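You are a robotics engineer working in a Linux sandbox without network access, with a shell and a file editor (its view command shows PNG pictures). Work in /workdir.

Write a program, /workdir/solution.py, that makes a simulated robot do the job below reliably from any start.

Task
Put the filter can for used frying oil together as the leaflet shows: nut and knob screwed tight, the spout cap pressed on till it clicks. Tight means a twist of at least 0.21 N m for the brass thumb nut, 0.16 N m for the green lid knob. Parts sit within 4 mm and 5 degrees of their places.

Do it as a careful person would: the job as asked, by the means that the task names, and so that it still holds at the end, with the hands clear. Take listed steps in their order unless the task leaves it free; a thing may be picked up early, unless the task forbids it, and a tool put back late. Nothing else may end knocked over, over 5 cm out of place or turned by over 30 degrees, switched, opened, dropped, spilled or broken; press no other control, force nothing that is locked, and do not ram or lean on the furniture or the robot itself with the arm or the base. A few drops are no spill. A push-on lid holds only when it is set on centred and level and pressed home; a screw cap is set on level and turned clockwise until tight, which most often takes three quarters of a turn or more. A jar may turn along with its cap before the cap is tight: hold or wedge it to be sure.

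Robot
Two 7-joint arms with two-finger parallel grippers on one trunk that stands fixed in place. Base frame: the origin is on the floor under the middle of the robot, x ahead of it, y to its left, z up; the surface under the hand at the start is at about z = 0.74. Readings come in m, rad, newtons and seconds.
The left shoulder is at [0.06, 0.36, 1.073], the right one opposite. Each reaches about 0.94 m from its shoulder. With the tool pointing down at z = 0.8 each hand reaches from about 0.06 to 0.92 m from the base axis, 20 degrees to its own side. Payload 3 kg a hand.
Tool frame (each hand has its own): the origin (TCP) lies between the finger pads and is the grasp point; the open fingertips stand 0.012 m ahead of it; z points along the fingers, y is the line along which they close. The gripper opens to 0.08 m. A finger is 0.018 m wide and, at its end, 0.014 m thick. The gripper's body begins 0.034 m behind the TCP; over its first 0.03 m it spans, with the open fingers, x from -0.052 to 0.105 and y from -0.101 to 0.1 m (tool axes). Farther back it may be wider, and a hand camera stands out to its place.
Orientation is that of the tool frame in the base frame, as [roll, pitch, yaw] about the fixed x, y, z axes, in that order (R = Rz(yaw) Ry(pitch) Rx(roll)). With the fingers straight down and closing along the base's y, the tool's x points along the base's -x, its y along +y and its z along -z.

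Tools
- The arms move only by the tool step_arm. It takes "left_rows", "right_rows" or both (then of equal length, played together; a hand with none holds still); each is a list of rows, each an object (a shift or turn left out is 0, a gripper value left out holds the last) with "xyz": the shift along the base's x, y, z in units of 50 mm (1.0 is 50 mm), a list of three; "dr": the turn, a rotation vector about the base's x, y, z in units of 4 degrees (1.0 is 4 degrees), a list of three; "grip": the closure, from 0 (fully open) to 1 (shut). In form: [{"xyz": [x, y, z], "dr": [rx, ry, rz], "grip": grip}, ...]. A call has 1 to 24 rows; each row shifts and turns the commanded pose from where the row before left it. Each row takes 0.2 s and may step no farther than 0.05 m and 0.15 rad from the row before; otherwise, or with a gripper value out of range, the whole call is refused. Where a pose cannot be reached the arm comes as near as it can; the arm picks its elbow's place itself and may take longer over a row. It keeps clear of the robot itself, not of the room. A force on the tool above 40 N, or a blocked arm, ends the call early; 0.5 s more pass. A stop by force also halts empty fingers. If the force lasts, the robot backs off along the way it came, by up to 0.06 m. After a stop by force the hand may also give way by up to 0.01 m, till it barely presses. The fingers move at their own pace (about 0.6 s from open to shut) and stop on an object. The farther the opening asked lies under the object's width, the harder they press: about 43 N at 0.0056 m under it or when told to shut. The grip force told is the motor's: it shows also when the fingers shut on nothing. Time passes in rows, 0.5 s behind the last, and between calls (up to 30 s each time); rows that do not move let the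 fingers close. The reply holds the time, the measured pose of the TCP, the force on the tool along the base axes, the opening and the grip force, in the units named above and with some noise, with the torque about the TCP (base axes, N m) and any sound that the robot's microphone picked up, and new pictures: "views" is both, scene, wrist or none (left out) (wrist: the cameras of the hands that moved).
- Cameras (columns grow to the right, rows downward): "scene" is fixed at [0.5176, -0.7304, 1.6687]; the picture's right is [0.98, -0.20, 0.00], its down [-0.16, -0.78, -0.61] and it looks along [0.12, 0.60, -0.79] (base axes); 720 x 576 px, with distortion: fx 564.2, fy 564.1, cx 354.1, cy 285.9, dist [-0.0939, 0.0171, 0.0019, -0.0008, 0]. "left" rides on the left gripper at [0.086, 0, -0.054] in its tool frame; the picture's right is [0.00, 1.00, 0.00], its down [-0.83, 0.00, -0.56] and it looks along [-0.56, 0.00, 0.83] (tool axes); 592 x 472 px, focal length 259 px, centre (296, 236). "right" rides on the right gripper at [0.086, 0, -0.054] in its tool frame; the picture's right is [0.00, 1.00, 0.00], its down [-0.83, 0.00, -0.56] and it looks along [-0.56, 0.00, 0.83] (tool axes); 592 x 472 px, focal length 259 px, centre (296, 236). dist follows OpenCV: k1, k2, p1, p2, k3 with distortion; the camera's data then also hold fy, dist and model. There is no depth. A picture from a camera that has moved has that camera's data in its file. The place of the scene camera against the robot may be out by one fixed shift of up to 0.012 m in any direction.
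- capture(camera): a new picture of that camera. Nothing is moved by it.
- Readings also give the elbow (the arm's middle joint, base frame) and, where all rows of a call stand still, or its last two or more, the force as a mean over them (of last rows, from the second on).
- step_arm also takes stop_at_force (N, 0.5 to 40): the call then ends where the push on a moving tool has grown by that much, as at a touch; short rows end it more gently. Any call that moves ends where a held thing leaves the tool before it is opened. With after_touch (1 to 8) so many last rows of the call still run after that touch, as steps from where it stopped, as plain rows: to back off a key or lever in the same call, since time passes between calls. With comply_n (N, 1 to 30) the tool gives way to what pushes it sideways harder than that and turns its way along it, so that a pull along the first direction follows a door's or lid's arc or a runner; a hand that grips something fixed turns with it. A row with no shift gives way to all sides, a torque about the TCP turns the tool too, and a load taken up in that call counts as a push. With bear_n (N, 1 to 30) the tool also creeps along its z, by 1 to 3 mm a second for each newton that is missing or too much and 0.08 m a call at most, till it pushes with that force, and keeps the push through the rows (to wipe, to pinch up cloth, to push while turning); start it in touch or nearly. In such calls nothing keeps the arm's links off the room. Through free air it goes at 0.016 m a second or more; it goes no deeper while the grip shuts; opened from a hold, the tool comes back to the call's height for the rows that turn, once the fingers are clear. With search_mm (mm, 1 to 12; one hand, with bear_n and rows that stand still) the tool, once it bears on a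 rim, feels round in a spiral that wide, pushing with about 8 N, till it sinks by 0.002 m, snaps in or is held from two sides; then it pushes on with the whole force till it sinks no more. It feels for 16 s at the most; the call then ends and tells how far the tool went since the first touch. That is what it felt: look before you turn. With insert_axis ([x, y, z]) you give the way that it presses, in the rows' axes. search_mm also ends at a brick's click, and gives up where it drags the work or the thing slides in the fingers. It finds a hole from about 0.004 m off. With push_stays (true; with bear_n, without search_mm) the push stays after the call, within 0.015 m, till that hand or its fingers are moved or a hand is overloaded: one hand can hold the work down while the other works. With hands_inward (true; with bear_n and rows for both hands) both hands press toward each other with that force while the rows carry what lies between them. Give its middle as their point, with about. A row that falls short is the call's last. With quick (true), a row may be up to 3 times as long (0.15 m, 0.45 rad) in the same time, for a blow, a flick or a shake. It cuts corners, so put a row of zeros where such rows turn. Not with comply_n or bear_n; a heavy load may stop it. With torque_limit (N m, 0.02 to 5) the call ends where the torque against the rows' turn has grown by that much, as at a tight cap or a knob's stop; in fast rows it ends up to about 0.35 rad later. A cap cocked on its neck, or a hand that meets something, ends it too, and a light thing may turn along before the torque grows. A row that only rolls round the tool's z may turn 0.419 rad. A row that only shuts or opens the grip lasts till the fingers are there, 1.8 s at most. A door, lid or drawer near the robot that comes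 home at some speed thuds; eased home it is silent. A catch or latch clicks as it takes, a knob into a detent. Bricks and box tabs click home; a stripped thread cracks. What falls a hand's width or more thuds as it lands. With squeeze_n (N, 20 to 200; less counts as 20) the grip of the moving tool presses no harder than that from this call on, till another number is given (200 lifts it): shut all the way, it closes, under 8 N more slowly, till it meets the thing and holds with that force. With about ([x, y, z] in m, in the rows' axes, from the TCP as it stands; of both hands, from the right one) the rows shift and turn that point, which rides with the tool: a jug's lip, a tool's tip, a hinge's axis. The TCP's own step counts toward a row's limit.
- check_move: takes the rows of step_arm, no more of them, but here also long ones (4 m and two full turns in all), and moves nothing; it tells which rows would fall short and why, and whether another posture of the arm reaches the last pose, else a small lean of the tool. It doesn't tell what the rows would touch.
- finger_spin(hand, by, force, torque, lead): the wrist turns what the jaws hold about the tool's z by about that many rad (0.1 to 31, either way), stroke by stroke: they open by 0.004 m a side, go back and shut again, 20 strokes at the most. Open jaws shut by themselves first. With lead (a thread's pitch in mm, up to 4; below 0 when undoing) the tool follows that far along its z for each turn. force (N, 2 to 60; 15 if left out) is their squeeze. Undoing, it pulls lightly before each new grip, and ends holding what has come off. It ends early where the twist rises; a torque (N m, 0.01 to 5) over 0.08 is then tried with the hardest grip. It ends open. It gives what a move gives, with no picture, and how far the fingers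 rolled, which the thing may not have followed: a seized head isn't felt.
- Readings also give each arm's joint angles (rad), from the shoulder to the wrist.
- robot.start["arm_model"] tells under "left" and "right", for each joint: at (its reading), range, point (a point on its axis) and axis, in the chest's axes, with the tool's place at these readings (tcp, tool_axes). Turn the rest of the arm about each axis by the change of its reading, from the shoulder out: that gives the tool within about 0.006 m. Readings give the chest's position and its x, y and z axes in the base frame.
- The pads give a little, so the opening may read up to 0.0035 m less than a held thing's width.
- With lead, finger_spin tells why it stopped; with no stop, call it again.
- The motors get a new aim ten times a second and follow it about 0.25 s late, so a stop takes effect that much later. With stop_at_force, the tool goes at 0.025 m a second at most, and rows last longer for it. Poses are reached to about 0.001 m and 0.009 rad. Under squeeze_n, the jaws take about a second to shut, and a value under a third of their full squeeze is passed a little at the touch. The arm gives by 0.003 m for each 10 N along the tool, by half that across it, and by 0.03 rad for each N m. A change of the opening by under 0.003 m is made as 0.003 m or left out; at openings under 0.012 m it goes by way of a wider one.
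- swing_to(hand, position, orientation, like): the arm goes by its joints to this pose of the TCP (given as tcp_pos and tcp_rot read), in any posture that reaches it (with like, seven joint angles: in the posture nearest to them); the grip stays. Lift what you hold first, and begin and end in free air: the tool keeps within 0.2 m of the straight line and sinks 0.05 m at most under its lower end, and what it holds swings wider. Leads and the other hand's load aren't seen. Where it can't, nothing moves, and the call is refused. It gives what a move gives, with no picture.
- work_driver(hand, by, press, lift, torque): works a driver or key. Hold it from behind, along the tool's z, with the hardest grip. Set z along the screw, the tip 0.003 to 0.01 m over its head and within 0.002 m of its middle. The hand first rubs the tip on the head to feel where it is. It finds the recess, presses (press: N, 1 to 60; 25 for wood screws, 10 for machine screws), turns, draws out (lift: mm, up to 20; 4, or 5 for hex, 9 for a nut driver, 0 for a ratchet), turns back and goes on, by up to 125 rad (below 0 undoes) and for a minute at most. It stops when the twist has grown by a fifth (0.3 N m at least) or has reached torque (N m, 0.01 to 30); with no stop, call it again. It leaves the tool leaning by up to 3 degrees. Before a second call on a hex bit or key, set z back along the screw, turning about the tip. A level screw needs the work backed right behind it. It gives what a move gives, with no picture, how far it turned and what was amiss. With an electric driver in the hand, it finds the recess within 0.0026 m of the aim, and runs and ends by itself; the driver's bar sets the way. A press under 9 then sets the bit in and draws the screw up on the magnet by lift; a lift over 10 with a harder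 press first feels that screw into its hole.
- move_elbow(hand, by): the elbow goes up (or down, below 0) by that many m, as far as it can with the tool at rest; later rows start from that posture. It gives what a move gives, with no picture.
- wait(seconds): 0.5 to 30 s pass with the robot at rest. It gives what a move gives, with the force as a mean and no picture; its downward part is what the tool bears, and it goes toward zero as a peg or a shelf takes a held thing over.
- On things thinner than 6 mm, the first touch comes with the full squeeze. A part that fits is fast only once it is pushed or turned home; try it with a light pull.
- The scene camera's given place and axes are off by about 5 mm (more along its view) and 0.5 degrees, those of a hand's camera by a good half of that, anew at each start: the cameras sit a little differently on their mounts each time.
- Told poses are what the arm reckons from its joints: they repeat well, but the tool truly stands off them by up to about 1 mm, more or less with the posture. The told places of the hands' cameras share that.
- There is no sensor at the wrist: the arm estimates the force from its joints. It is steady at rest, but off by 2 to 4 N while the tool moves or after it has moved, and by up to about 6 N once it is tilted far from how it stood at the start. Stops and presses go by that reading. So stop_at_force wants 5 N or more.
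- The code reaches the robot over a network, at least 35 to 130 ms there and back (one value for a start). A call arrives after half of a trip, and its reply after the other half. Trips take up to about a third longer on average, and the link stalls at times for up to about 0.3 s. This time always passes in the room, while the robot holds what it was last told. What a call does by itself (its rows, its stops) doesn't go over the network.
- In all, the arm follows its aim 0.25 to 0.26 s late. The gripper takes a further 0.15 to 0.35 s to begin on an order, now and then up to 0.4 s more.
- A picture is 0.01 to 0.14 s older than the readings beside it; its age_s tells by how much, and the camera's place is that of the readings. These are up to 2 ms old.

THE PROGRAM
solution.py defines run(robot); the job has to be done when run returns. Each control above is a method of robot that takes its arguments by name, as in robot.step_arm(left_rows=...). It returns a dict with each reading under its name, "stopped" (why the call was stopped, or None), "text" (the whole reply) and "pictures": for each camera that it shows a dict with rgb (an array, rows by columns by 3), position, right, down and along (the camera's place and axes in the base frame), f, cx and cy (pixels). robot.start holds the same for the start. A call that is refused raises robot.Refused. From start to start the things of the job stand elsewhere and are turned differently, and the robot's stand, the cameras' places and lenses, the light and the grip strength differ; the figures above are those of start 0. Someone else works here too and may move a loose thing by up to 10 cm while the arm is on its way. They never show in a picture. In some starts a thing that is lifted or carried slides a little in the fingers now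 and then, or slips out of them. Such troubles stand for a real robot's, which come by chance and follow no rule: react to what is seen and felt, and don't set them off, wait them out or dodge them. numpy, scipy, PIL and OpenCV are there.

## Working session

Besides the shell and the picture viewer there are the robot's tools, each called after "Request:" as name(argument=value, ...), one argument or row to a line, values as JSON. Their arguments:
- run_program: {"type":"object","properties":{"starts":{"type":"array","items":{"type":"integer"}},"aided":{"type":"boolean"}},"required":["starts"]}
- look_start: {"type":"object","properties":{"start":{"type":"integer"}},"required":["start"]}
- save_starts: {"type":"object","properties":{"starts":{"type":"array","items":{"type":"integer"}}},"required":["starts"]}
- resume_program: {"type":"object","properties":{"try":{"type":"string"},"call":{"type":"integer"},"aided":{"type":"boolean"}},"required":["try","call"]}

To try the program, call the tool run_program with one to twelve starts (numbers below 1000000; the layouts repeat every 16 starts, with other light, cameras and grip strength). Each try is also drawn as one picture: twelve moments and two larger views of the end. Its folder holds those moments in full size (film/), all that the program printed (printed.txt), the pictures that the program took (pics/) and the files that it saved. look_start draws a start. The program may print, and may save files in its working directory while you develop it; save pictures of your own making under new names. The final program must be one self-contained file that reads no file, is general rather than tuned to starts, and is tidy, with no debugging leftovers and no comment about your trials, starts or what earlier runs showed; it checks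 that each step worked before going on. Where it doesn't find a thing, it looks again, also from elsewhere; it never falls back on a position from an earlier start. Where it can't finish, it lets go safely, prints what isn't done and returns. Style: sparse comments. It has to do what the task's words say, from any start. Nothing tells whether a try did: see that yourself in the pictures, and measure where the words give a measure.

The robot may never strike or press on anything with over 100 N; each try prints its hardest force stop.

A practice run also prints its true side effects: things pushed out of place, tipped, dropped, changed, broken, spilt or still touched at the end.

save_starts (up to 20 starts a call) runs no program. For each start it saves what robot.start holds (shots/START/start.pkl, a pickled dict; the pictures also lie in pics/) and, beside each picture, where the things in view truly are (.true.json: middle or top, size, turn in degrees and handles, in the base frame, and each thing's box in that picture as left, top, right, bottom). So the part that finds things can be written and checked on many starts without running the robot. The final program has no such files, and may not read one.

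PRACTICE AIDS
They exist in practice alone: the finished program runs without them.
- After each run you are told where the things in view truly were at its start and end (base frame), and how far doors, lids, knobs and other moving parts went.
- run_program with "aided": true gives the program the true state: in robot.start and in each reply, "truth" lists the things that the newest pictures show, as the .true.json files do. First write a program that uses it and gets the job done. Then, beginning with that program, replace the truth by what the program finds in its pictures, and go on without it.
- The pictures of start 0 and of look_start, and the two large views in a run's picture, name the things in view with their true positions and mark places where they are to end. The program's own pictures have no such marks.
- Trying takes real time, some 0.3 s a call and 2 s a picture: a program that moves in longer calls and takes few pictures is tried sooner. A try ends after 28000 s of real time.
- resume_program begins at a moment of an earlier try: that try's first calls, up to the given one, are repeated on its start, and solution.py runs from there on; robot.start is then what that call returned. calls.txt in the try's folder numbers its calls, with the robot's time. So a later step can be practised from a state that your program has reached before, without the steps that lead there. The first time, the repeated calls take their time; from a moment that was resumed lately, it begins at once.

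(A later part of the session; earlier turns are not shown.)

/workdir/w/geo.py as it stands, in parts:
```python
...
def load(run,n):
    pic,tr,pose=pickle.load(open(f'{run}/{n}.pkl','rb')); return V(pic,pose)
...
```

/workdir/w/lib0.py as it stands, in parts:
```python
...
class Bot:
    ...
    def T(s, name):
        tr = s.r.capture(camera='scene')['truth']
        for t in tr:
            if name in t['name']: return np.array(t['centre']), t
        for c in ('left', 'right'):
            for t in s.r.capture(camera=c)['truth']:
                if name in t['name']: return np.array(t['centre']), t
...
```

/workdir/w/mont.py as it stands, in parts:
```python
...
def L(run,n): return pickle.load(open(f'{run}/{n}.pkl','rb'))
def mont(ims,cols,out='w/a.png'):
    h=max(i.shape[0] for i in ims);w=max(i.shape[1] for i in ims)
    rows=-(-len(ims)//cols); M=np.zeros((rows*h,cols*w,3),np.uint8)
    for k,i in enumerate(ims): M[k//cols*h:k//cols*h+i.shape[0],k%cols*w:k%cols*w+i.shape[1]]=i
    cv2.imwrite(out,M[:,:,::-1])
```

```bash
cd /workdir; ls; ls w runs; cat w/lib0.py; cat w/geo.py; cat w/mont.py
```

```text
pics
runs
shots
solution.py
start0
w
runs:
002_start4
003_start4
004_start4
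005_start4
006_start4
007_start4
008_start4
009_start4
010_start4
011_start4
012_start4
013_start4
014_start4
015_start0
015_start1
015_start4

w:
a.png
b.png
cal1.py
cal4L.npy
cal4R.npy
fz.py
geo.py
lib0.py
mont.py
ov1.py
ov2.py
ov3.py
ov4.py
sc0.png
sc1.png
sc2.png
sc3.png
import numpy as np, cv2, pickle
from scipy.spatial.transform import Rotation as Rot

DOWN = np.diag([-1.0, 1.0, -1.0])
def rz(a): return Rot.from_rotvec([0, 0, a]).as_matrix()
def ry(a): return Rot.from_rotvec([0, a, 0]).as_matrix()
def rx(a): return Rot.from_rotvec([a, 0, 0]).as_matrix()
CAM_P = np.array([0.086, 0, -0.054]); CAM_A = np.array([-0.562, 0, 0.827])

class Bot:
    def __init__(s, robot):
        s.r = robot; s.last = robot.start; s.n = 0
    def pose(s, h):
        return np.array(s.last[h + '_tcp_pos']), Rot.from_euler('xyz', s.last[h + '_tcp_rot']).as_matrix()
    def rows(s, h, p, R, step=0.04, turn=0.14):
        p0, R0 = s.pose(h)
        d = np.array(p) - p0; w = Rot.from_matrix(R @ R0.T).as_rotvec()
        n = max(1, int(np.ceil(max(np.linalg.norm(d) / step, np.linalg.norm(w) / turn))))
        return [dict(xyz=(d / n / 0.05).tolist(), dr=(np.degrees(w) / n / 4).tolist()) for _ in range(n)]
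    def go(s, h, p, R, step=0.04, turn=0.14, **kw):
        rows = s.rows(h, p, R, step, turn)
        for i in range(0, len(rows), 24):
            s.last = s.r.step_arm(**{h + '_rows': rows[i:i + 24]}, **kw)
            if s.last['stopped']: print('stopped', s.last['stopped']); break
        e = s.pose(h)[0] - p
        if np.linalg.norm(e) > 0.003: print('off', e)
        return s.last
    def snap(s, h, name):
        r = s.r.capture(camera=h)
        pic = r['pictures'][h]
        pickle.dump((pic, r.get('truth'), s.pose(h) if h != 'scene' else None), open(name + '.pkl', 'wb'))
        return r
    def view(s, h, target, dist, yaw=0, pitch=0):
        R = rz(yaw) @ ry(-pitch) @ DOWN
        p = np.array(target) - R @ CAM_A * dist - R @ CAM_P
        return s.go(h, p, R)
    def T(s, name):
        tr = s.r.capture(camera='scene')['truth']
        for t in tr:
            if name in t['name']: return np.array(t['centre']), t
        for c in ('left', 'right'):
            for t in s.r.capture(camera=c)['truth']:
                if name in t['name']: return np.array(t['centre']), t
    def say(s, h, tag):
        r = s.last
        std = ('t:', 'left_', 'right_', 'chest', 'left joints', 'right joints')
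        extra = [l for l in r['text'].split('\n') if not l.startswith(std)]
        print(tag, 't', r.get('t'), r[h + '_tcp_pos'], 'F', r[h + '_contact_force'], 'T', r[h + '_ft_torque'], 'op', r[h + '_opening'], r[h + '_grip_force'], extra)
    def step(s, h, rows, tag=None, **kw):
        s.last = s.r.step_arm(**{h + '_rows': rows}, **kw)
        if tag: s.say(h, tag)
        return s.last
    def grip(s, h, w, tag=None, **kw):
        return s.step(h, [dict(grip=float(np.clip(1 - w / 0.08, 0, 1)))], tag, **kw)
    def down(s, h, d, F=6, tag=None, mm=2.0):
        n = min(24, int(np.ceil(d * 1000 / mm)))
        return s.step(h, [dict(xyz=[0, 0, -d / n / 0.05])] * n, tag, stop_at_force=F)
    def up(s, h, d):
        p, R = s.pose(h); return s.go(h, p + [0, 0, d], R, step=0.02)
    def call(s, h, name, tag, **kw):
        s.last = getattr(s.r, name)(**kw); s.say(h, tag); return s.last
D = np.radians
A = np.array
def brief(b, *names):
    tr = b.r.capture(camera='scene')['truth']
    for t in tr:
        if any(n in t['name'] for n in names): print('    ', t['name'], t['centre'], t['yaw'], t['tilt'], t['foot_top_z'], {k: v for k, v in t.items() if k not in ('name', 'centre', 'size', 'yaw', 'tilt', 'foot_top_z')} or '')
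def extra(r):
    return [l[:90] for l in r['text'].split('\n') if not l.startswith(('t:', 'left', 'right', 'chest'))]
import numpy as np, cv2, pickle
from scipy.spatial.transform import Rotation as Rot
from scipy.optimize import least_squares
from scipy.ndimage import map_coordinates
class V:
    def __init__(s, pic, pose=None):
        s.rgb=pic['rgb']; s.p0=np.array(pic['position']); R=np.array([pic['right'],pic['down'],pic['along']]).T
        u,_,vt=np.linalg.svd(R); s.R0=u@vt
        s.f=pic['f']; s.c=np.array([pic['cx'],pic['cy']]); s.pose=pose; s.cal(np.zeros(6))
        s.im=cv2.GaussianBlur(np.sqrt(s.rgb.astype(np.float32)+8),(0,0),0.7)
    def cal(s,x):
        s.p=s.p0+s.R0@x[:3]; s.R=s.R0@Rot.from_rotvec(x[3:6]).as_matrix(); return s
    def px(s,P):
        q=(np.asarray(P)-s.p)@s.R
        return q[...,:2]/q[...,2:]*s.f+s.c-0.5
    def ray(s,uv):
        uv=(np.asarray(uv,float)+0.5-s.c)/s.f
        return np.concatenate([uv,np.ones_like(uv[...,:1])],-1)@s.R.T
    def at_z(s,uv,z):
        d=s.ray(uv); return s.p+d*((z-s.p[2])/d[...,2:])
    def samp(s,uv):
        return np.stack([map_coordinates(s.im[...,k],[uv[...,1],uv[...,0]],order=1,mode='nearest') for k in range(3)],-1)
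def load(run,n):
    pic,tr,pose=pickle.load(open(f'{run}/{n}.pkl','rb')); return V(pic,pose)
def circ(c,r,n=90):
    a=np.arange(n)*2*np.pi/n
    return np.array(c)+r*np.c_[np.cos(a),np.sin(a),0*a]
def edges(v,P,w,pol=0):
    uv=v.px(P); t=np.roll(uv,-1,0)-np.roll(uv,1,0); t/=np.linalg.norm(t,axis=1)[:,None]
    n=np.c_[t[:,1],-t[:,0]]; n*=np.sign(((uv-uv.mean(0))*n).sum())
    s=np.arange(-w,w+.01,.25); S=v.samp(uv[:,None]+n[:,None]*s[:,None])
    g=S[:,4:]-S[:,:-4]; g=np.linalg.norm(g,axis=2) if pol==0 else -pol*g.sum(2)
    k=g.argmax(1); ok=(k>0)&(k<g.shape[1]-1)&(uv[:,0]>3)&(uv[:,0]<588)&(uv[:,1]>3)&(uv[:,1]<455)
    k=np.clip(k,1,g.shape[1]-2); i=np.arange(len(k)); a,b,c=g[i,k-1],g[i,k],g[i,k+1]
    off=s[2:-2][k]+.25*np.clip(.5*(a-c)/(a-2*b+c-1e-9),-1,1)
    return uv+n*off[:,None],n,ok&(b>.15)
def overlay(v,c,prof,ctr=None,half=100,z=4,axis=None):
    ctr=v.px(np.array(c)+[0,0,np.mean([p[1] for p in prof])]) if ctr is None else ctr
    M=np.array([[z,0,-(ctr[0]-half)*z],[0,z,-(ctr[1]-half)*z]])
    im=cv2.warpAffine(v.rgb,M,(2*half*z,2*half*z),flags=cv2.INTER_CUBIC)
    im=(255*(im/255.)**.7).astype(np.uint8)
    for r,h in prof:
        for q in v.px(circ(np.array(c)+[0,0,h],r,int(max(16,min(72,r*2000)))))@M[:,:2].T+M[:,2]:
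            cv2.circle(im,(int(q[0]*8),int(q[1]*8)),10,(255,0,0),-1,cv2.LINE_AA,3)
    return np.ascontiguousarray(im[::-1,::-1])
import sys,cv2,numpy as np,pickle
def L(run,n): return pickle.load(open(f'{run}/{n}.pkl','rb'))
def mont(ims,cols,out='w/a.png'):
    h=max(i.shape[0] for i in ims);w=max(i.shape[1] for i in ims)
    rows=-(-len(ims)//cols); M=np.zeros((rows*h,cols*w,3),np.uint8)
    for k,i in enumerate(ims): M[k//cols*h:k//cols*h+i.shape[0],k%cols*w:k%cols*w+i.shape[1]]=i
    cv2.imwrite(out,M[:,:,::-1])
```

```bash
cd /workdir; cat solution.py; ls runs/015_start4 runs/015_start4/pics; ls shots/0 shots/0/pics; cat shots/0/pics/000_scene.true.json | head -c 3000
```

```text
import numpy as np, cv2, pickle
from scipy.spatial.transform import Rotation as Rot

DOWN = np.diag([-1.0, 1.0, -1.0])
def rz(a): return Rot.from_rotvec([0, 0, a]).as_matrix()
def ry(a): return Rot.from_rotvec([0, a, 0]).as_matrix()
def rx(a): return Rot.from_rotvec([a, 0, 0]).as_matrix()
CAM_P = np.array([0.086, 0, -0.054]); CAM_A = np.array([-0.562, 0, 0.827])

class Bot:
    def __init__(s, robot):
        s.r = robot; s.last = robot.start; s.n = 0
    def pose(s, h):
        return np.array(s.last[h + '_tcp_pos']), Rot.from_euler('xyz', s.last[h + '_tcp_rot']).as_matrix()
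    def rows(s, h, p, R, step=0.04, turn=0.14):
        p0, R0 = s.pose(h)
        d = np.array(p) - p0; w = Rot.from_matrix(R @ R0.T).as_rotvec()
        n = max(1, int(np.ceil(max(np.linalg.norm(d) / step, np.linalg.norm(w) / turn))))
        return [dict(xyz=(d / n / 0.05).tolist(), dr=(np.degrees(w) / n / 4).tolist()) for _ in range(n)]
    def go(s, h, p, R, step=0.04, turn=0.14, **kw):
        rows = s.rows(h, p, R, step, turn)
        for i in range(0, len(rows), 24):
            s.last = s.r.step_arm(**{h + '_rows': rows[i:i + 24]}, **kw)
            if s.last['stopped']: print('stopped', s.last['stopped']); break
        e = s.pose(h)[0] - p
        if np.linalg.norm(e) > 0.003: print('off', e)
        return s.last
    def snap(s, h, name):
        r = s.r.capture(camera=h)
        pic = r['pictures'][h]
        pickle.dump((pic, r.get('truth'), s.pose(h) if h != 'scene' else None), open(name + '.pkl', 'wb'))
        return r
    def view(s, h, target, dist, yaw=0, pitch=0):
        R = rz(yaw) @ ry(-pitch) @ DOWN
        p = np.array(target) - R @ CAM_A * dist - R @ CAM_P
        return s.go(h, p, R)
    def T(s, name):
        tr = s.r.capture(camera='scene')['truth']
        for t in tr:
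            if name in t['name']: return np.array(t['centre']), t
        for c in ('left', 'right'):
            for t in s.r.capture(camera=c)['truth']:
                if name in t['name']: return np.array(t['centre']), t
    def say(s, h, tag):
        r = s.last
        std = ('t:', 'left_', 'right_', 'chest', 'left joints', 'right joints')
        extra = [l for l in r['text'].split('\n') if not l.startswith(std)]
        print(tag, 't', r.get('t'), r[h + '_tcp_pos'], 'F', r[h + '_contact_force'], 'T', r[h + '_ft_torque'], 'op', r[h + '_opening'], r[h + '_grip_force'], extra)
    def step(s, h, rows, tag=None, **kw):
        s.last = s.r.step_arm(**{h + '_rows': rows}, **kw)
        if tag: s.say(h, tag)
        return s.last
    def grip(s, h, w, tag=None, **kw):
        return s.step(h, [dict(grip=float(np.clip(1 - w / 0.08, 0, 1)))], tag, **kw)
    def down(s, h, d, F=6, tag=None, mm=2.0):
        n = min(24, int(np.ceil(d * 1000 / mm)))
        return s.step(h, [dict(xyz=[0, 0, -d / n / 0.05])] * n, tag, stop_at_force=F)
    def up(s, h, d):
        p, R = s.pose(h); return s.go(h, p + [0, 0, d], R, step=0.02)
    def call(s, h, name, tag, **kw):
        s.last = getattr(s.r, name)(**kw); s.say(h, tag); return s.last
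D = np.radians
A = np.array
def brief(b, *names):
    tr = b.r.capture(camera='scene')['truth']
    for t in tr:
        if any(n in t['name'] for n in names): print('    ', t['name'], t['centre'], t['yaw'], t['tilt'], t['foot_top_z'], {k: v for k, v in t.items() if k not in ('name', 'centre', 'size', 'yaw', 'tilt', 'foot_top_z')} or '')
def extra(r):
    return [l[:90] for l in r['text'].split('\n') if not l.startswith(('t:', 'left', 'right', 'chest'))]

def run(robot):
    b = Bot(robot)
    for h, s in (('left', 1), ('right', -1)):
        b.go(h, [0.5, 0.3 * s, 1.05], ry(D(25)) @ DOWN)
    for k, w in enumerate((0.08, 0.04, 0.0)):
        g = 1 - w / 0.08
        robot.step_arm(left_rows=[dict(grip=g)], right_rows=[dict(grip=g)])
        r = robot.step_arm(left_rows=[dict()], right_rows=[dict()], views='wrist')
        pickle.dump(dict(r), open(f'fing{k}.pkl', 'wb'))
runs/015_start4:
calls.txt
film
film.png
fing0.pkl
fing1.pkl
fing2.pkl
pics
printed.txt
solution.py

runs/015_start4/pics:
000_left.json
000_left.png
000_right.json
000_right.png
000_scene.json
000_scene.png
004_left.json
004_left.png
004_right.json
004_right.png
007_left.json
007_left.png
007_right.json
007_right.png
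009_left.json
009_left.png
009_right.json
009_right.png
shots/0:
pics
start.pkl

shots/0/pics:
000_left.json
000_left.png
000_left.true.json
000_right.json
000_right.png
000_right.true.json
000_scene.json
000_scene.png
000_scene.true.json
{"time_s": 0.0, "things": [{"name": "cream oil can", "centre": [0.743, -0.071, 0.795], "size": [0.232, 0.12, 0.11], "yaw": -77.0, "tilt": 0, "foot_top_z": [0.74, 0.85], "box": [372, 219, 435, 324]}, {"name": "filter bowl", "centre": [0.904, 0.17, 0.788], "size": [0.133, 0.133, 0.08], "yaw": -109.0, "tilt": 0, "foot_top_z": [0.748, 0.828], "box": [413, 154, 475, 210]}, {"name": "filter cartridge", "centre": [0.54, -0.184, 0.754], "size": [0.058, 0.058, 0.028], "yaw": -167.0, "tilt": 0, "foot_top_z": [0.74, 0.768]}, {"name": "mesh sieve", "centre": [0.819, -0.338, 0.761], "size": [0.14, 0.14, 0.027], "yaw": 89.0, "tilt": 0, "foot_top_z": [0.748, 0.775], "box": [441, 356, 521, 428]}, {"name": "oil can lid", "centre": [0.594, 0.2, 0.764], "size": [0.136, 0.136, 0.037], "yaw": 18.0, "tilt": 6, "foot_top_z": [0.736, 0.792], "box": [280, 187, 339, 218]}, {"name": "brass thumb nut", "centre": [0.621, -0.39, 0.757], "size": [0.03, 0.03, 0.018], "yaw": 89.0, "tilt": 0, "foot_top_z": [0.748, 0.766], "box": [370, 434, 387, 454]}, {"name": "green lid knob", "centre": [0.489, -0.324, 0.755], "size": [0.032, 0.032, 0.03], "yaw": 9.0, "tilt": 0, "foot_top_z": [0.74, 0.77], "box": [287, 413, 305, 434]}, {"name": "spout cap", "centre": [0.883, -0.121, 0.749], "size": [0.022, 0.022, 0.018], "yaw": 72.0, "tilt": 0, "foot_top_z": [0.74, 0.758], "box": [467, 290, 479, 303]}, {"name": "purple drying board", "centre": [0.741, -0.337, 0.744], "size": [0.2, 0.3, 0.008], "yaw": -91.0, "tilt": 0, "foot_top_z": [0.74, 0.748], "box": [352, 345, 537, 476]}, {"name":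 "green drying board", "centre": [0.76, 0.162, 0.744], "size": [0.17, 0.3, 0.008], "yaw": -90.0, "tilt": 0, "foot_top_z": [0.74, 0.748], "box": [333, 180, 456, 245]}]}
```

View /workdir/start0/pics/000_scene.png

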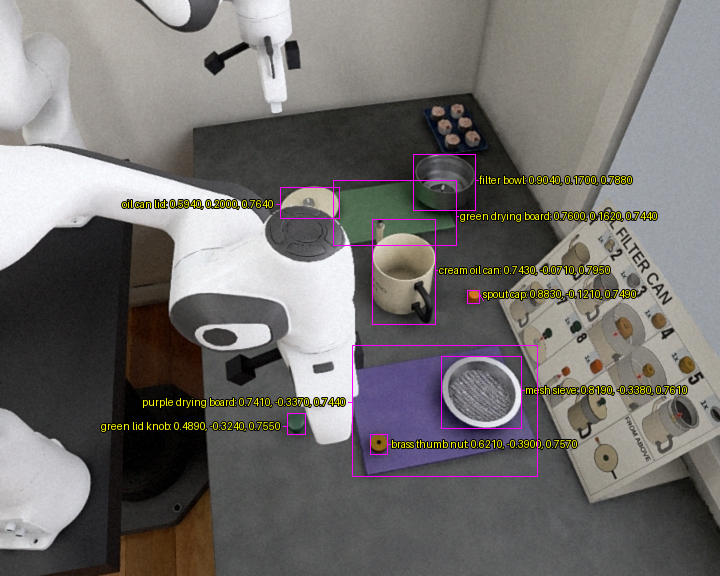

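```bash
cd /workdir; cat > w/t.py <<'E'
import sys; sys.path.insert(0,'w')
from mont import *
ims=[]
for s in (4,0,1):
    r=L(f'runs/015_start{s}','fing0')
    ims+= [r['pictures']['left']['rgb'], r['pictures']['right']['rgb']]
mont(ims,2)
print(r.keys()); print(r['text']); print({k:v for k,v in r['pictures']['left'].items() if k!='rgb'})
st=pickle.load(open('shots/0/start.pkl','rb')); print(st.keys()); print(st['arm_model'])
E
python w/t.py
```

```text
dict_keys(['stopped', 'text', 't', 'left_tcp_pos', 'left_tcp_rot', 'left_contact_force', 'left_mean force', 'left_ft_torque', 'left_opening', 'left_grip_force', 'left_joint angles', 'left_elbow', 'right_tcp_pos', 'right_tcp_rot', 'right_contact_force', 'right_mean force', 'right_ft_torque', 'right_opening', 'right_grip_force', 'right_joint angles', 'right_elbow', "left joints allow a turn about the tool's z of", "right joints allow a turn about the tool's z of", 'chest position', 'chest axes', 'truth', 'pictures'])
t: 4.5
left_tcp_pos: [0.5006, 0.2994, 1.0503]
left_tcp_rot: [-3.138, -0.436, 3.136]
left_contact_force: [2.1, 1.1, -0.6]
left_mean force: [2.08, 1.02, -0.62]
left_ft_torque: [-0.11, 0.31, -0.07]
left_opening: 0.08
left_grip_force: 0.0
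left_joint angles: [0.089, -0.019, 0.026, 2.101, 0.049, 1.494, 0.094]
left_elbow: [0.136, 0.351, 1.3911]
right_tcp_pos: [0.5, -0.3001, 1.0503]
right_tcp_rot: [3.142, -0.438, 3.14]
right_contact_force: [-1.5, -1.6, 1.1]
right_mean force: [-1.42, -1.64, 1.13]
right_ft_torque: [0.12, -0.24, 0.0]
right_opening: 0.08
right_grip_force: 0.1
right_joint angles: [0.059, -0.021, 0.054, 2.101, 0.049, 1.496, 0.099]
right_elbow: [0.1359, -0.351, 1.3911]
left joints allow a turn about the tool's z of: [3.665, -1.92]
right joints allow a turn about the tool's z of: [1.92, -3.665]
chest position: [0.0, 0.0, 1.073]
chest axes: [[1.0, 0.0, 0.0], [0.0, 1.0, 0.0], [0.0, 0.0, 1.0]]
{'position': array([0.4459, 0.2998, 1.1366]), 'right': array([0.0044, 1.    , 0.    ]), 'down': array([ 0.9868, -0.0043,  0.1616]), 'along': array([ 1.616e-01, -7.000e-04, -9.868e-01]), 'f': 258.7, 'cx': 296.0, 'cy': 236.0, 'age_s': 0.044}
dict_keys(['stopped', 'text', 't', 'left_tcp_pos', 'left_tcp_rot', 'left_contact_force', 'left_ft_torque', 'left_opening', 'left_grip_force', 'left_joint angles', 'left_elbow', 'right_tcp_pos', 'right_tcp_rot', 'right_contact_force', 'right_ft_torque', 'right_opening', 'right_grip_force', 'right_joint angles', 'right_elbow', 'chest position', 'chest axes', 'pictures', 'arm_model'])
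{'left': {'at': [0.30857, -0.08866, 0.08447, 2.10068, 0.00838, 1.1294, 0.38886], 'range': [[-2.86234, 2.86234], [-1.72788, 1.72788], [-2.86234, 2.86234], [0.10472, 3.03687], [-2.86234, 2.86234], [-0.57596, 3.12414], [-3.64774, 2.07694]], 'point': [[0.06, 0.36, 0.0], [0.06, 0.36, 0.0], [0.0333, 0.3685, 0.3148], [0.1092, 0.337, 0.322], [0.4628, 0.1913, 0.2325], [0.4628, 0.1913, 0.2325], [0.5442, 0.1579, 0.1255]], 'axis': [[0.0, 0.0, -1.0], [0.3038, 0.9527, 0.0], [0.0844, -0.0269, -0.9961], [0.3827, 0.9238, 0.0075], [-0.8365, 0.3431, 0.4273], [0.3794, 0.9252, -0.0001], [0.0002, 0.0, 1.0]], 'slides': [False, False, False, False, False, False, False], 'tcp': [0.5442, 0.1579, 0.0255], 'tool_axes': [[-1.0, 0.0002, 0.0002], [0.0002, 1.0, 0.0], [-0.0002, 0.0, -1.0]]}, 'right': {'at': [-0.08604, -0.15708, 0.00646, 2.37557, 0.00105, 0.92398, -0.08063], 'range': [[-2.86234, 2.86234], [-1.72788, 1.72788], [-2.86234, 2.86234], [0.10472, 3.03687], [-2.86234, 2.86234], [-0.57596, 3.12414], [-3.64774, 2.07694]], 'point': [[0.06, -0.36, 0.0], [0.06, -0.36, 0.0], [0.0107, -0.3557, 0.3121], [0.092, -0.3622, 0.325], [0.4468, -0.3907, 0.1591], [0.4468, -0.3907, 0.1591], [0.5344, -0.3978, 0.052]], 'axis': [[0.0, 0.0, 1.0], [0.086, 0.9963, 0.0], [-0.1559, 0.0135, 0.9877], [0.0796, 0.9968, -0.001], [0.7949, -0.0641, -0.6034], [0.0802, 0.9968, -0.0002], [-0.0008, -0.0001, -1.0]], 'slides': [False, False, False, False, False, False, False], 'tcp': [0.5344, -0.3978, -0.048], 'tool_axes': [[-1.0, -0.0004, 0.0008], [-0.0004, 1.0, -0.0001], [-0.0008, -0.0001, -1.0]]}}
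```

View /workdir/w/a.png

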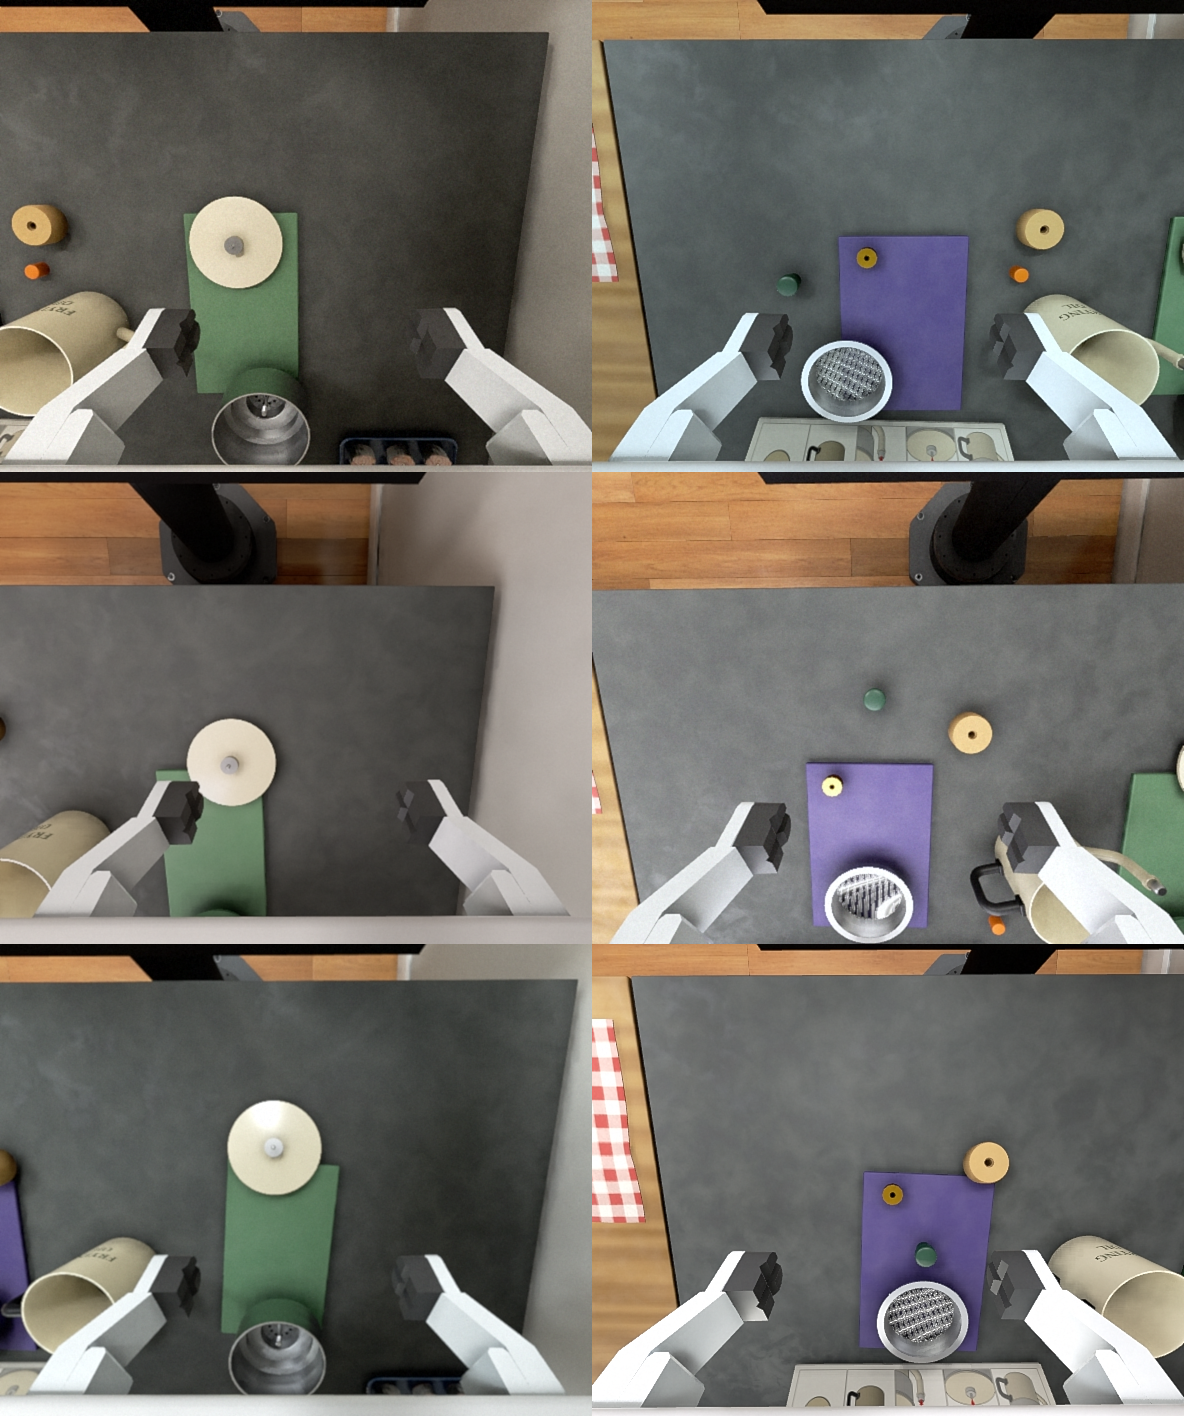

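```bash
cd /workdir; cat > w/t.py <<'E'
import sys; sys.path.insert(0,'w')
from mont import *
from scipy.spatial.transform import Rotation as Rot
np.set_printoptions(precision=4,suppress=True,linewidth=200)
for s in range(36):
    st=pickle.load(open(f'shots/{s}/start.pkl','rb'))
    o=[]
    for h in ('left','right'):
        p=np.array(st[h+'_tcp_pos']);R=Rot.from_euler('xyz',st[h+'_tcp_rot']).as_matrix()
        c=st['pictures'][h]
        o.append((R.T@(c['position']-p),R.T@c['along'],R.T@c['right'],c['f'],c['cx'],c['cy'],c['rgb'].shape[:2],c.get('dist')))
    print(s,*o[0],'|',*o[1][:6])
E
python w/t.py
```

```text
0 [ 0.086   0.0004 -0.0551] [-0.5623 -0.0016  0.8269] [-0.0003  1.      0.0017] 258.7 296.0 236.0 (472, 592) None | [ 0.0859 -0.0009 -0.0536] [-0.5617 -0.      0.8273] [0.0015 1.     0.001 ] 258.7 296.0 236.0
1 [ 0.0858 -0.     -0.0546] [-0.5635  0.0012  0.8262] [-0.0004  1.     -0.0017] 258.7 296.0 236.0 (472, 592) None | [ 0.0866 -0.0005 -0.0536] [-0.5629  0.0029  0.8266] [-0.0003  1.     -0.0036] 258.7 296.0 236.0
2 [ 0.0867  0.0001 -0.0553] [-0.5613  0.0012  0.8276] [-0.0001  1.     -0.0015] 258.7 296.0 236.0 (472, 592) None | [ 0.0859  0.0001 -0.0536] [-0.5612  0.001   0.8277] [ 0.0004  1.     -0.0009] 258.7 296.0 236.0
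3 [ 0.0856  0.0001 -0.0548] [-0.5632 -0.0019  0.8263] [-0.0004  1.      0.002 ] 258.7 296.0 236.0 (472, 592) None | [ 0.0867 -0.0007 -0.0534] [-0.5632  0.      0.8263] [0.0019 1.     0.0013] 258.7 296.0 236.0
4 [ 0.0856 -0.0009 -0.0549] [-0.5613 -0.0015  0.8276] [-0.001   1.      0.0012] 258.7 296.0 236.0 (472, 592) None | [ 0.087   0.0003 -0.0536] [-0.5611 -0.0022  0.8277] [-0.0017  1.      0.0016] 258.7 296.0 236.0
5 [ 0.0856 -0.0001 -0.055 ] [-0.5612  0.0003  0.8277] [-0.0006  1.     -0.0008] 258.7 296.0 236.0 (472, 592) None | [ 0.0869 -0.0008 -0.0536] [-0.5609  0.0006  0.8279] [ 0.0004  1.     -0.0004] 258.7 296.0 236.0
6 [ 0.0866  0.0007 -0.0552] [-0.5596 -0.0013  0.8288] [-0.0005  1.      0.0012] 258.7 296.0 236.0 (472, 592) None | [ 0.0852 -0.0006 -0.0532] [-0.5605  0.0005  0.8282] [0.0018 1.     0.0007] 258.7 296.0 236.0
7 [ 0.0865 -0.0004 -0.055 ] [-0.5622 -0.0002  0.827 ] [-0.0006  1.     -0.0001] 258.7 296.0 236.0 (472, 592) None | [ 0.0866  0.0007 -0.0537] [-0.5622 -0.0003  0.8269] [-0.0007  1.     -0.0002] 258.7 296.0 236.0
8 [ 0.0864  0.0009 -0.0552] [-0.5646  0.0005  0.8255] [ 0.0002  1.     -0.0004] 258.7 296.0 236.0 (472, 592) None | [ 0.0856 -0.0006 -0.0537] [-0.5644 -0.0006  0.8256] [-0.001  1.     0.   ] 258.7 296.0 236.0
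9 [ 0.0862  0.0007 -0.0548] [-0.5619 -0.0007  0.8272] [0.0009 1.     0.0014] 258.7 296.0 236.0 (472, 592) None | [ 0.0855 -0.0004 -0.0537] [-0.5621 -0.001   0.827 ] [-0.0007  1.      0.0006] 258.7 296.0 236.0
10 [ 0.0858  0.0004 -0.0549] [-0.5604 -0.0008  0.8282] [-0.0003  1.      0.0007] 258.7 296.0 236.0 (472, 592) None | [ 0.086  -0.0007 -0.0539] [-0.5601 -0.0006  0.8284] [0.0011 1.     0.0013] 258.7 296.0 236.0
11 [ 0.0868 -0.0003 -0.0551] [-0.5626  0.0005  0.8268] [-0.0006  1.     -0.0009] 258.7 296.0 236.0 (472, 592) None | [ 0.0866  0.0006 -0.0536] [-0.5608  0.0002  0.8279] [0.0012 1.     0.0006] 258.7 296.0 236.0
12 [ 0.0863  0.0001 -0.0544] [-0.5632 -0.0005  0.8264] [0.002 1.    0.002] 258.7 296.0 236.0 (472, 592) None | [ 0.0856  0.0002 -0.0538] [-0.5636 -0.0016  0.826 ] [0.     1.     0.0018] 258.7 296.0 236.0
13 [ 0.0866  0.0005 -0.0551] [-0.5634  0.0002  0.8263] [0.0012 1.     0.0007] 258.7 296.0 236.0 (472, 592) None | [ 0.0852  0.0005 -0.0535] [-0.562   0.0008  0.8271] [ 0.001   1.     -0.0003] 258.7 296.0 236.0
14 [ 0.086   0.0005 -0.055 ] [-0.562  -0.      0.8271] [-0.0001  1.     -0.0001] 258.7 296.0 236.0 (472, 592) None | [ 0.0858 -0.0004 -0.0537] [-0.5625 -0.      0.8268] [-0.0004  1.     -0.0003] 258.7 296.0 236.0
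15 [ 0.0862  0.0005 -0.0549] [-0.5624 -0.0012  0.8268] [-0.0013  1.      0.0006] 258.7 296.0 236.0 (472, 592) None | [ 0.0855 -0.0001 -0.0535] [-0.562  -0.0017  0.8271] [-0.0023  1.      0.0006] 258.7 296.0 236.0
16 [ 0.0864  0.0005 -0.0546] [-0.5634 -0.0002  0.8262] [0.0011 1.     0.0009] 258.7 296.0 236.0 (472, 592) None | [ 0.087  -0.0001 -0.0528] [-0.5638 -0.0004  0.8259] [0.0002 1.     0.0006] 258.7 296.0 236.0
17 [ 0.086   0.0003 -0.0552] [-0.562   0.0024  0.8271] [ 0.0026  1.     -0.0012] 258.7 296.0 236.0 (472, 592) None | [ 0.086  -0.0007 -0.0537] [-0.5619  0.0011  0.8271] [ 0.0012  1.     -0.0006] 258.7 296.0 236.0
18 [ 0.0866  0.     -0.0548] [-0.5624 -0.0001  0.8269] [0.0003 1.     0.0003] 258.7 296.0 236.0 (472, 592) None | [ 0.0864  0.0007 -0.0538] [-0.5626 -0.0017  0.8267] [-0.0005  1.      0.0017] 258.7 296.0 236.0
19 [ 0.0863  0.0006 -0.0549] [-0.5619 -0.0008  0.8272] [-0.0006  1.      0.0005] 258.7 296.0 236.0 (472, 592) None | [ 0.0856 -0.0006 -0.0538] [-0.5627 -0.0007  0.8268] [0.0003 1.     0.0011] 258.7 296.0 236.0
20 [ 0.0861  0.0006 -0.0552] [-0.562  -0.0008  0.8272] [0.0011 1.     0.0017] 258.7 296.0 236.0 (472, 592) None | [ 0.0861 -0.0009 -0.0538] [-0.5622  0.0001  0.8269] [0.0018 1.     0.0012] 258.7 296.0 236.0
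21 [ 0.0868  0.0001 -0.055 ] [-0.5622 -0.0008  0.827 ] [0.0007 1.     0.0015] 258.7 296.0 236.0 (472, 592) None | [ 0.0855  0.0006 -0.0533] [-0.5624 -0.002   0.8269] [0.0003 1.     0.0028] 258.7 296.0 236.0
22 [ 0.0868  0.0004 -0.0549] [-0.5645 -0.001   0.8255] [0.0001 1.     0.0012] 258.7 296.0 236.0 (472, 592) None | [ 0.086   0.0007 -0.0535] [-0.5641  0.0005  0.8256] [ 0.0005  1.     -0.0003] 258.7 296.0 236.0
23 [ 0.086  -0.0006 -0.0552] [-0.562  -0.0011  0.8271] [0.0008 1.     0.0018] 258.7 296.0 236.0 (472, 592) None | [ 0.087   0.0003 -0.0538] [-0.5618  0.      0.8272] [0.001  1.     0.0006] 258.7 296.0 236.0
24 [ 0.0861  0.0003 -0.0546] [-0.5621  0.0006  0.8271] [-0.0006  1.     -0.001 ] 258.7 296.0 236.0 (472, 592) None | [ 0.0859 -0.0004 -0.054 ] [-0.5626 -0.0005  0.8267] [-0.0021  1.     -0.0009] 258.7 296.0 236.0
25 [ 0.0855 -0.0001 -0.0549] [-0.5619  0.0006  0.8272] [0.0017 1.     0.0004] 258.7 296.0 236.0 (472, 592) None | [ 0.0869 -0.0004 -0.0538] [-0.5623  0.0006  0.8269] [0.0012 1.     0.0002] 258.7 296.0 236.0
26 [ 0.0857 -0.0001 -0.0549] [-0.5616 -0.0007  0.8275] [0.0002 1.     0.0009] 258.7 296.0 236.0 (472, 592) None | [ 0.0866 -0.0005 -0.0536] [-0.5611 -0.0012  0.8277] [-0.0003  1.      0.0013] 258.7 296.0 236.0
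27 [ 0.0867  0.0002 -0.0547] [-0.5618 -0.0005  0.8273] [-0.0004  1.      0.0003] 258.7 296.0 236.0 (472, 592) None | [ 0.0859  0.0002 -0.0536] [-0.5618  0.0007  0.8272] [-0.0004  1.     -0.0011] 258.7 296.0 236.0
28 [ 0.0859 -0.0004 -0.0552] [-0.5622  0.001   0.8269] [ 0.001   1.     -0.0005] 258.7 296.0 236.0 (472, 592) None | [ 0.0869 -0.0002 -0.0538] [-0.563   0.0002  0.8265] [0.0008 1.     0.0003] 258.7 296.0 236.0
29 [ 0.0859  0.0005 -0.0549] [-0.5616  0.0011  0.8274] [-0.0003  1.     -0.0014] 258.7 296.0 236.0 (472, 592) None | [ 0.0856 -0.0005 -0.0534] [-0.5625  0.002   0.8268] [ 0.0004  1.     -0.0021] 258.7 296.0 236.0
30 [ 0.0869  0.0001 -0.0548] [-0.5619  0.0016  0.8272] [ 0.0013  1.     -0.0011] 258.7 296.0 236.0 (472, 592) None | [ 0.0854  0.0002 -0.0536] [-0.5614 -0.0001  0.8276] [0.0003 1.     0.0003] 258.7 296.0 236.0
31 [ 0.0867  0.0001 -0.0548] [-0.5633  0.0011  0.8263] [-0.0004  1.     -0.0016] 258.7 296.0 236.0 (472, 592) None | [ 0.086   0.0004 -0.054 ] [-0.5636  0.0006  0.826 ] [ 0.0001  1.     -0.0006] 258.7 296.0 236.0
32 [ 0.0866 -0.0004 -0.0553] [-0.5619  0.0005  0.8272] [0.0016 1.     0.0005] 258.7 296.0 236.0 (472, 592) None | [ 0.0863  0.0006 -0.0537] [-0.5623  0.0006  0.8269] [0.0013 1.     0.0001] 258.7 296.0 236.0
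33 [ 0.0861  0.0004 -0.0547] [-0.563   0.001   0.8264] [-0.0003  1.     -0.0014] 258.7 296.0 236.0 (472, 592) None | [ 0.0856  0.     -0.0538] [-0.562   0.0011  0.8272] [-0.0011  1.     -0.002 ] 258.7 296.0 236.0
34 [ 0.086  -0.0006 -0.055 ] [-0.562  -0.0032  0.8272] [-0.0006  1.      0.0035] 258.7 296.0 236.0 (472, 592) None | [ 0.0869  0.0002 -0.0537] [-0.5614 -0.0012  0.8275] [0.0001 1.     0.0016] 258.7 296.0 236.0
35 [ 0.0864  0.0002 -0.0549] [-0.5615  0.0007  0.8275] [0.0013 1.     0.    ] 258.7 296.0 236.0 (472, 592) None | [ 0.0856  0.0001 -0.0536] [-0.5624 -0.      0.8269] [0.0005 1.     0.0004] 258.7 296.0 236.0
```

```bash
cd /workdir; cat > w/t.py <<'E'
import sys; sys.path.insert(0,'w')
from mont import *
from scipy.spatial.transform import Rotation as Rot
np.set_printoptions(precision=4,suppress=True,linewidth=200)
ims=[]
st=pickle.load(open(f'shots/0/start.pkl','rb'))
ims.append(st['pictures']['right']['rgb'])
for k in range(3):
    st=L('runs/015_start0',f'fing{k}')
    h='right'
    p=np.array(st[h+'_tcp_pos']);R=Rot.from_euler('xyz',st[h+'_tcp_rot']).as_matrix()
    c=st['pictures'][h]
    print(p,R.T@(c['position']-p),R.T@c['along'],R.T@c['right'],c['f'],c['cx'],c['cy'],c['rgb'].shape[:2],c.get('dist'))
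    ims.append(c['rgb'])
mont(ims,2)
E
python w/t.py
```

```text
[ 0.5    -0.3004  1.0504] [ 0.0857 -0.0007 -0.0538] [-0.5617 -0.0011  0.8274] [-0.0009  1.      0.0007] 258.7 296.0 236.0 (472, 592) None
[ 0.5003 -0.2996  1.0506] [ 0.0856 -0.0007 -0.0536] [-0.5618 -0.0005  0.8273] [-0.0008  1.      0.0001] 258.7 296.0 236.0 (472, 592) None
[ 0.5003 -0.2996  1.0506] [ 0.0856 -0.0007 -0.0535] [-0.5618 -0.0005  0.8273] [-0.0009  1.      0.0001] 258.7 296.0 236.0 (472, 592) None
```

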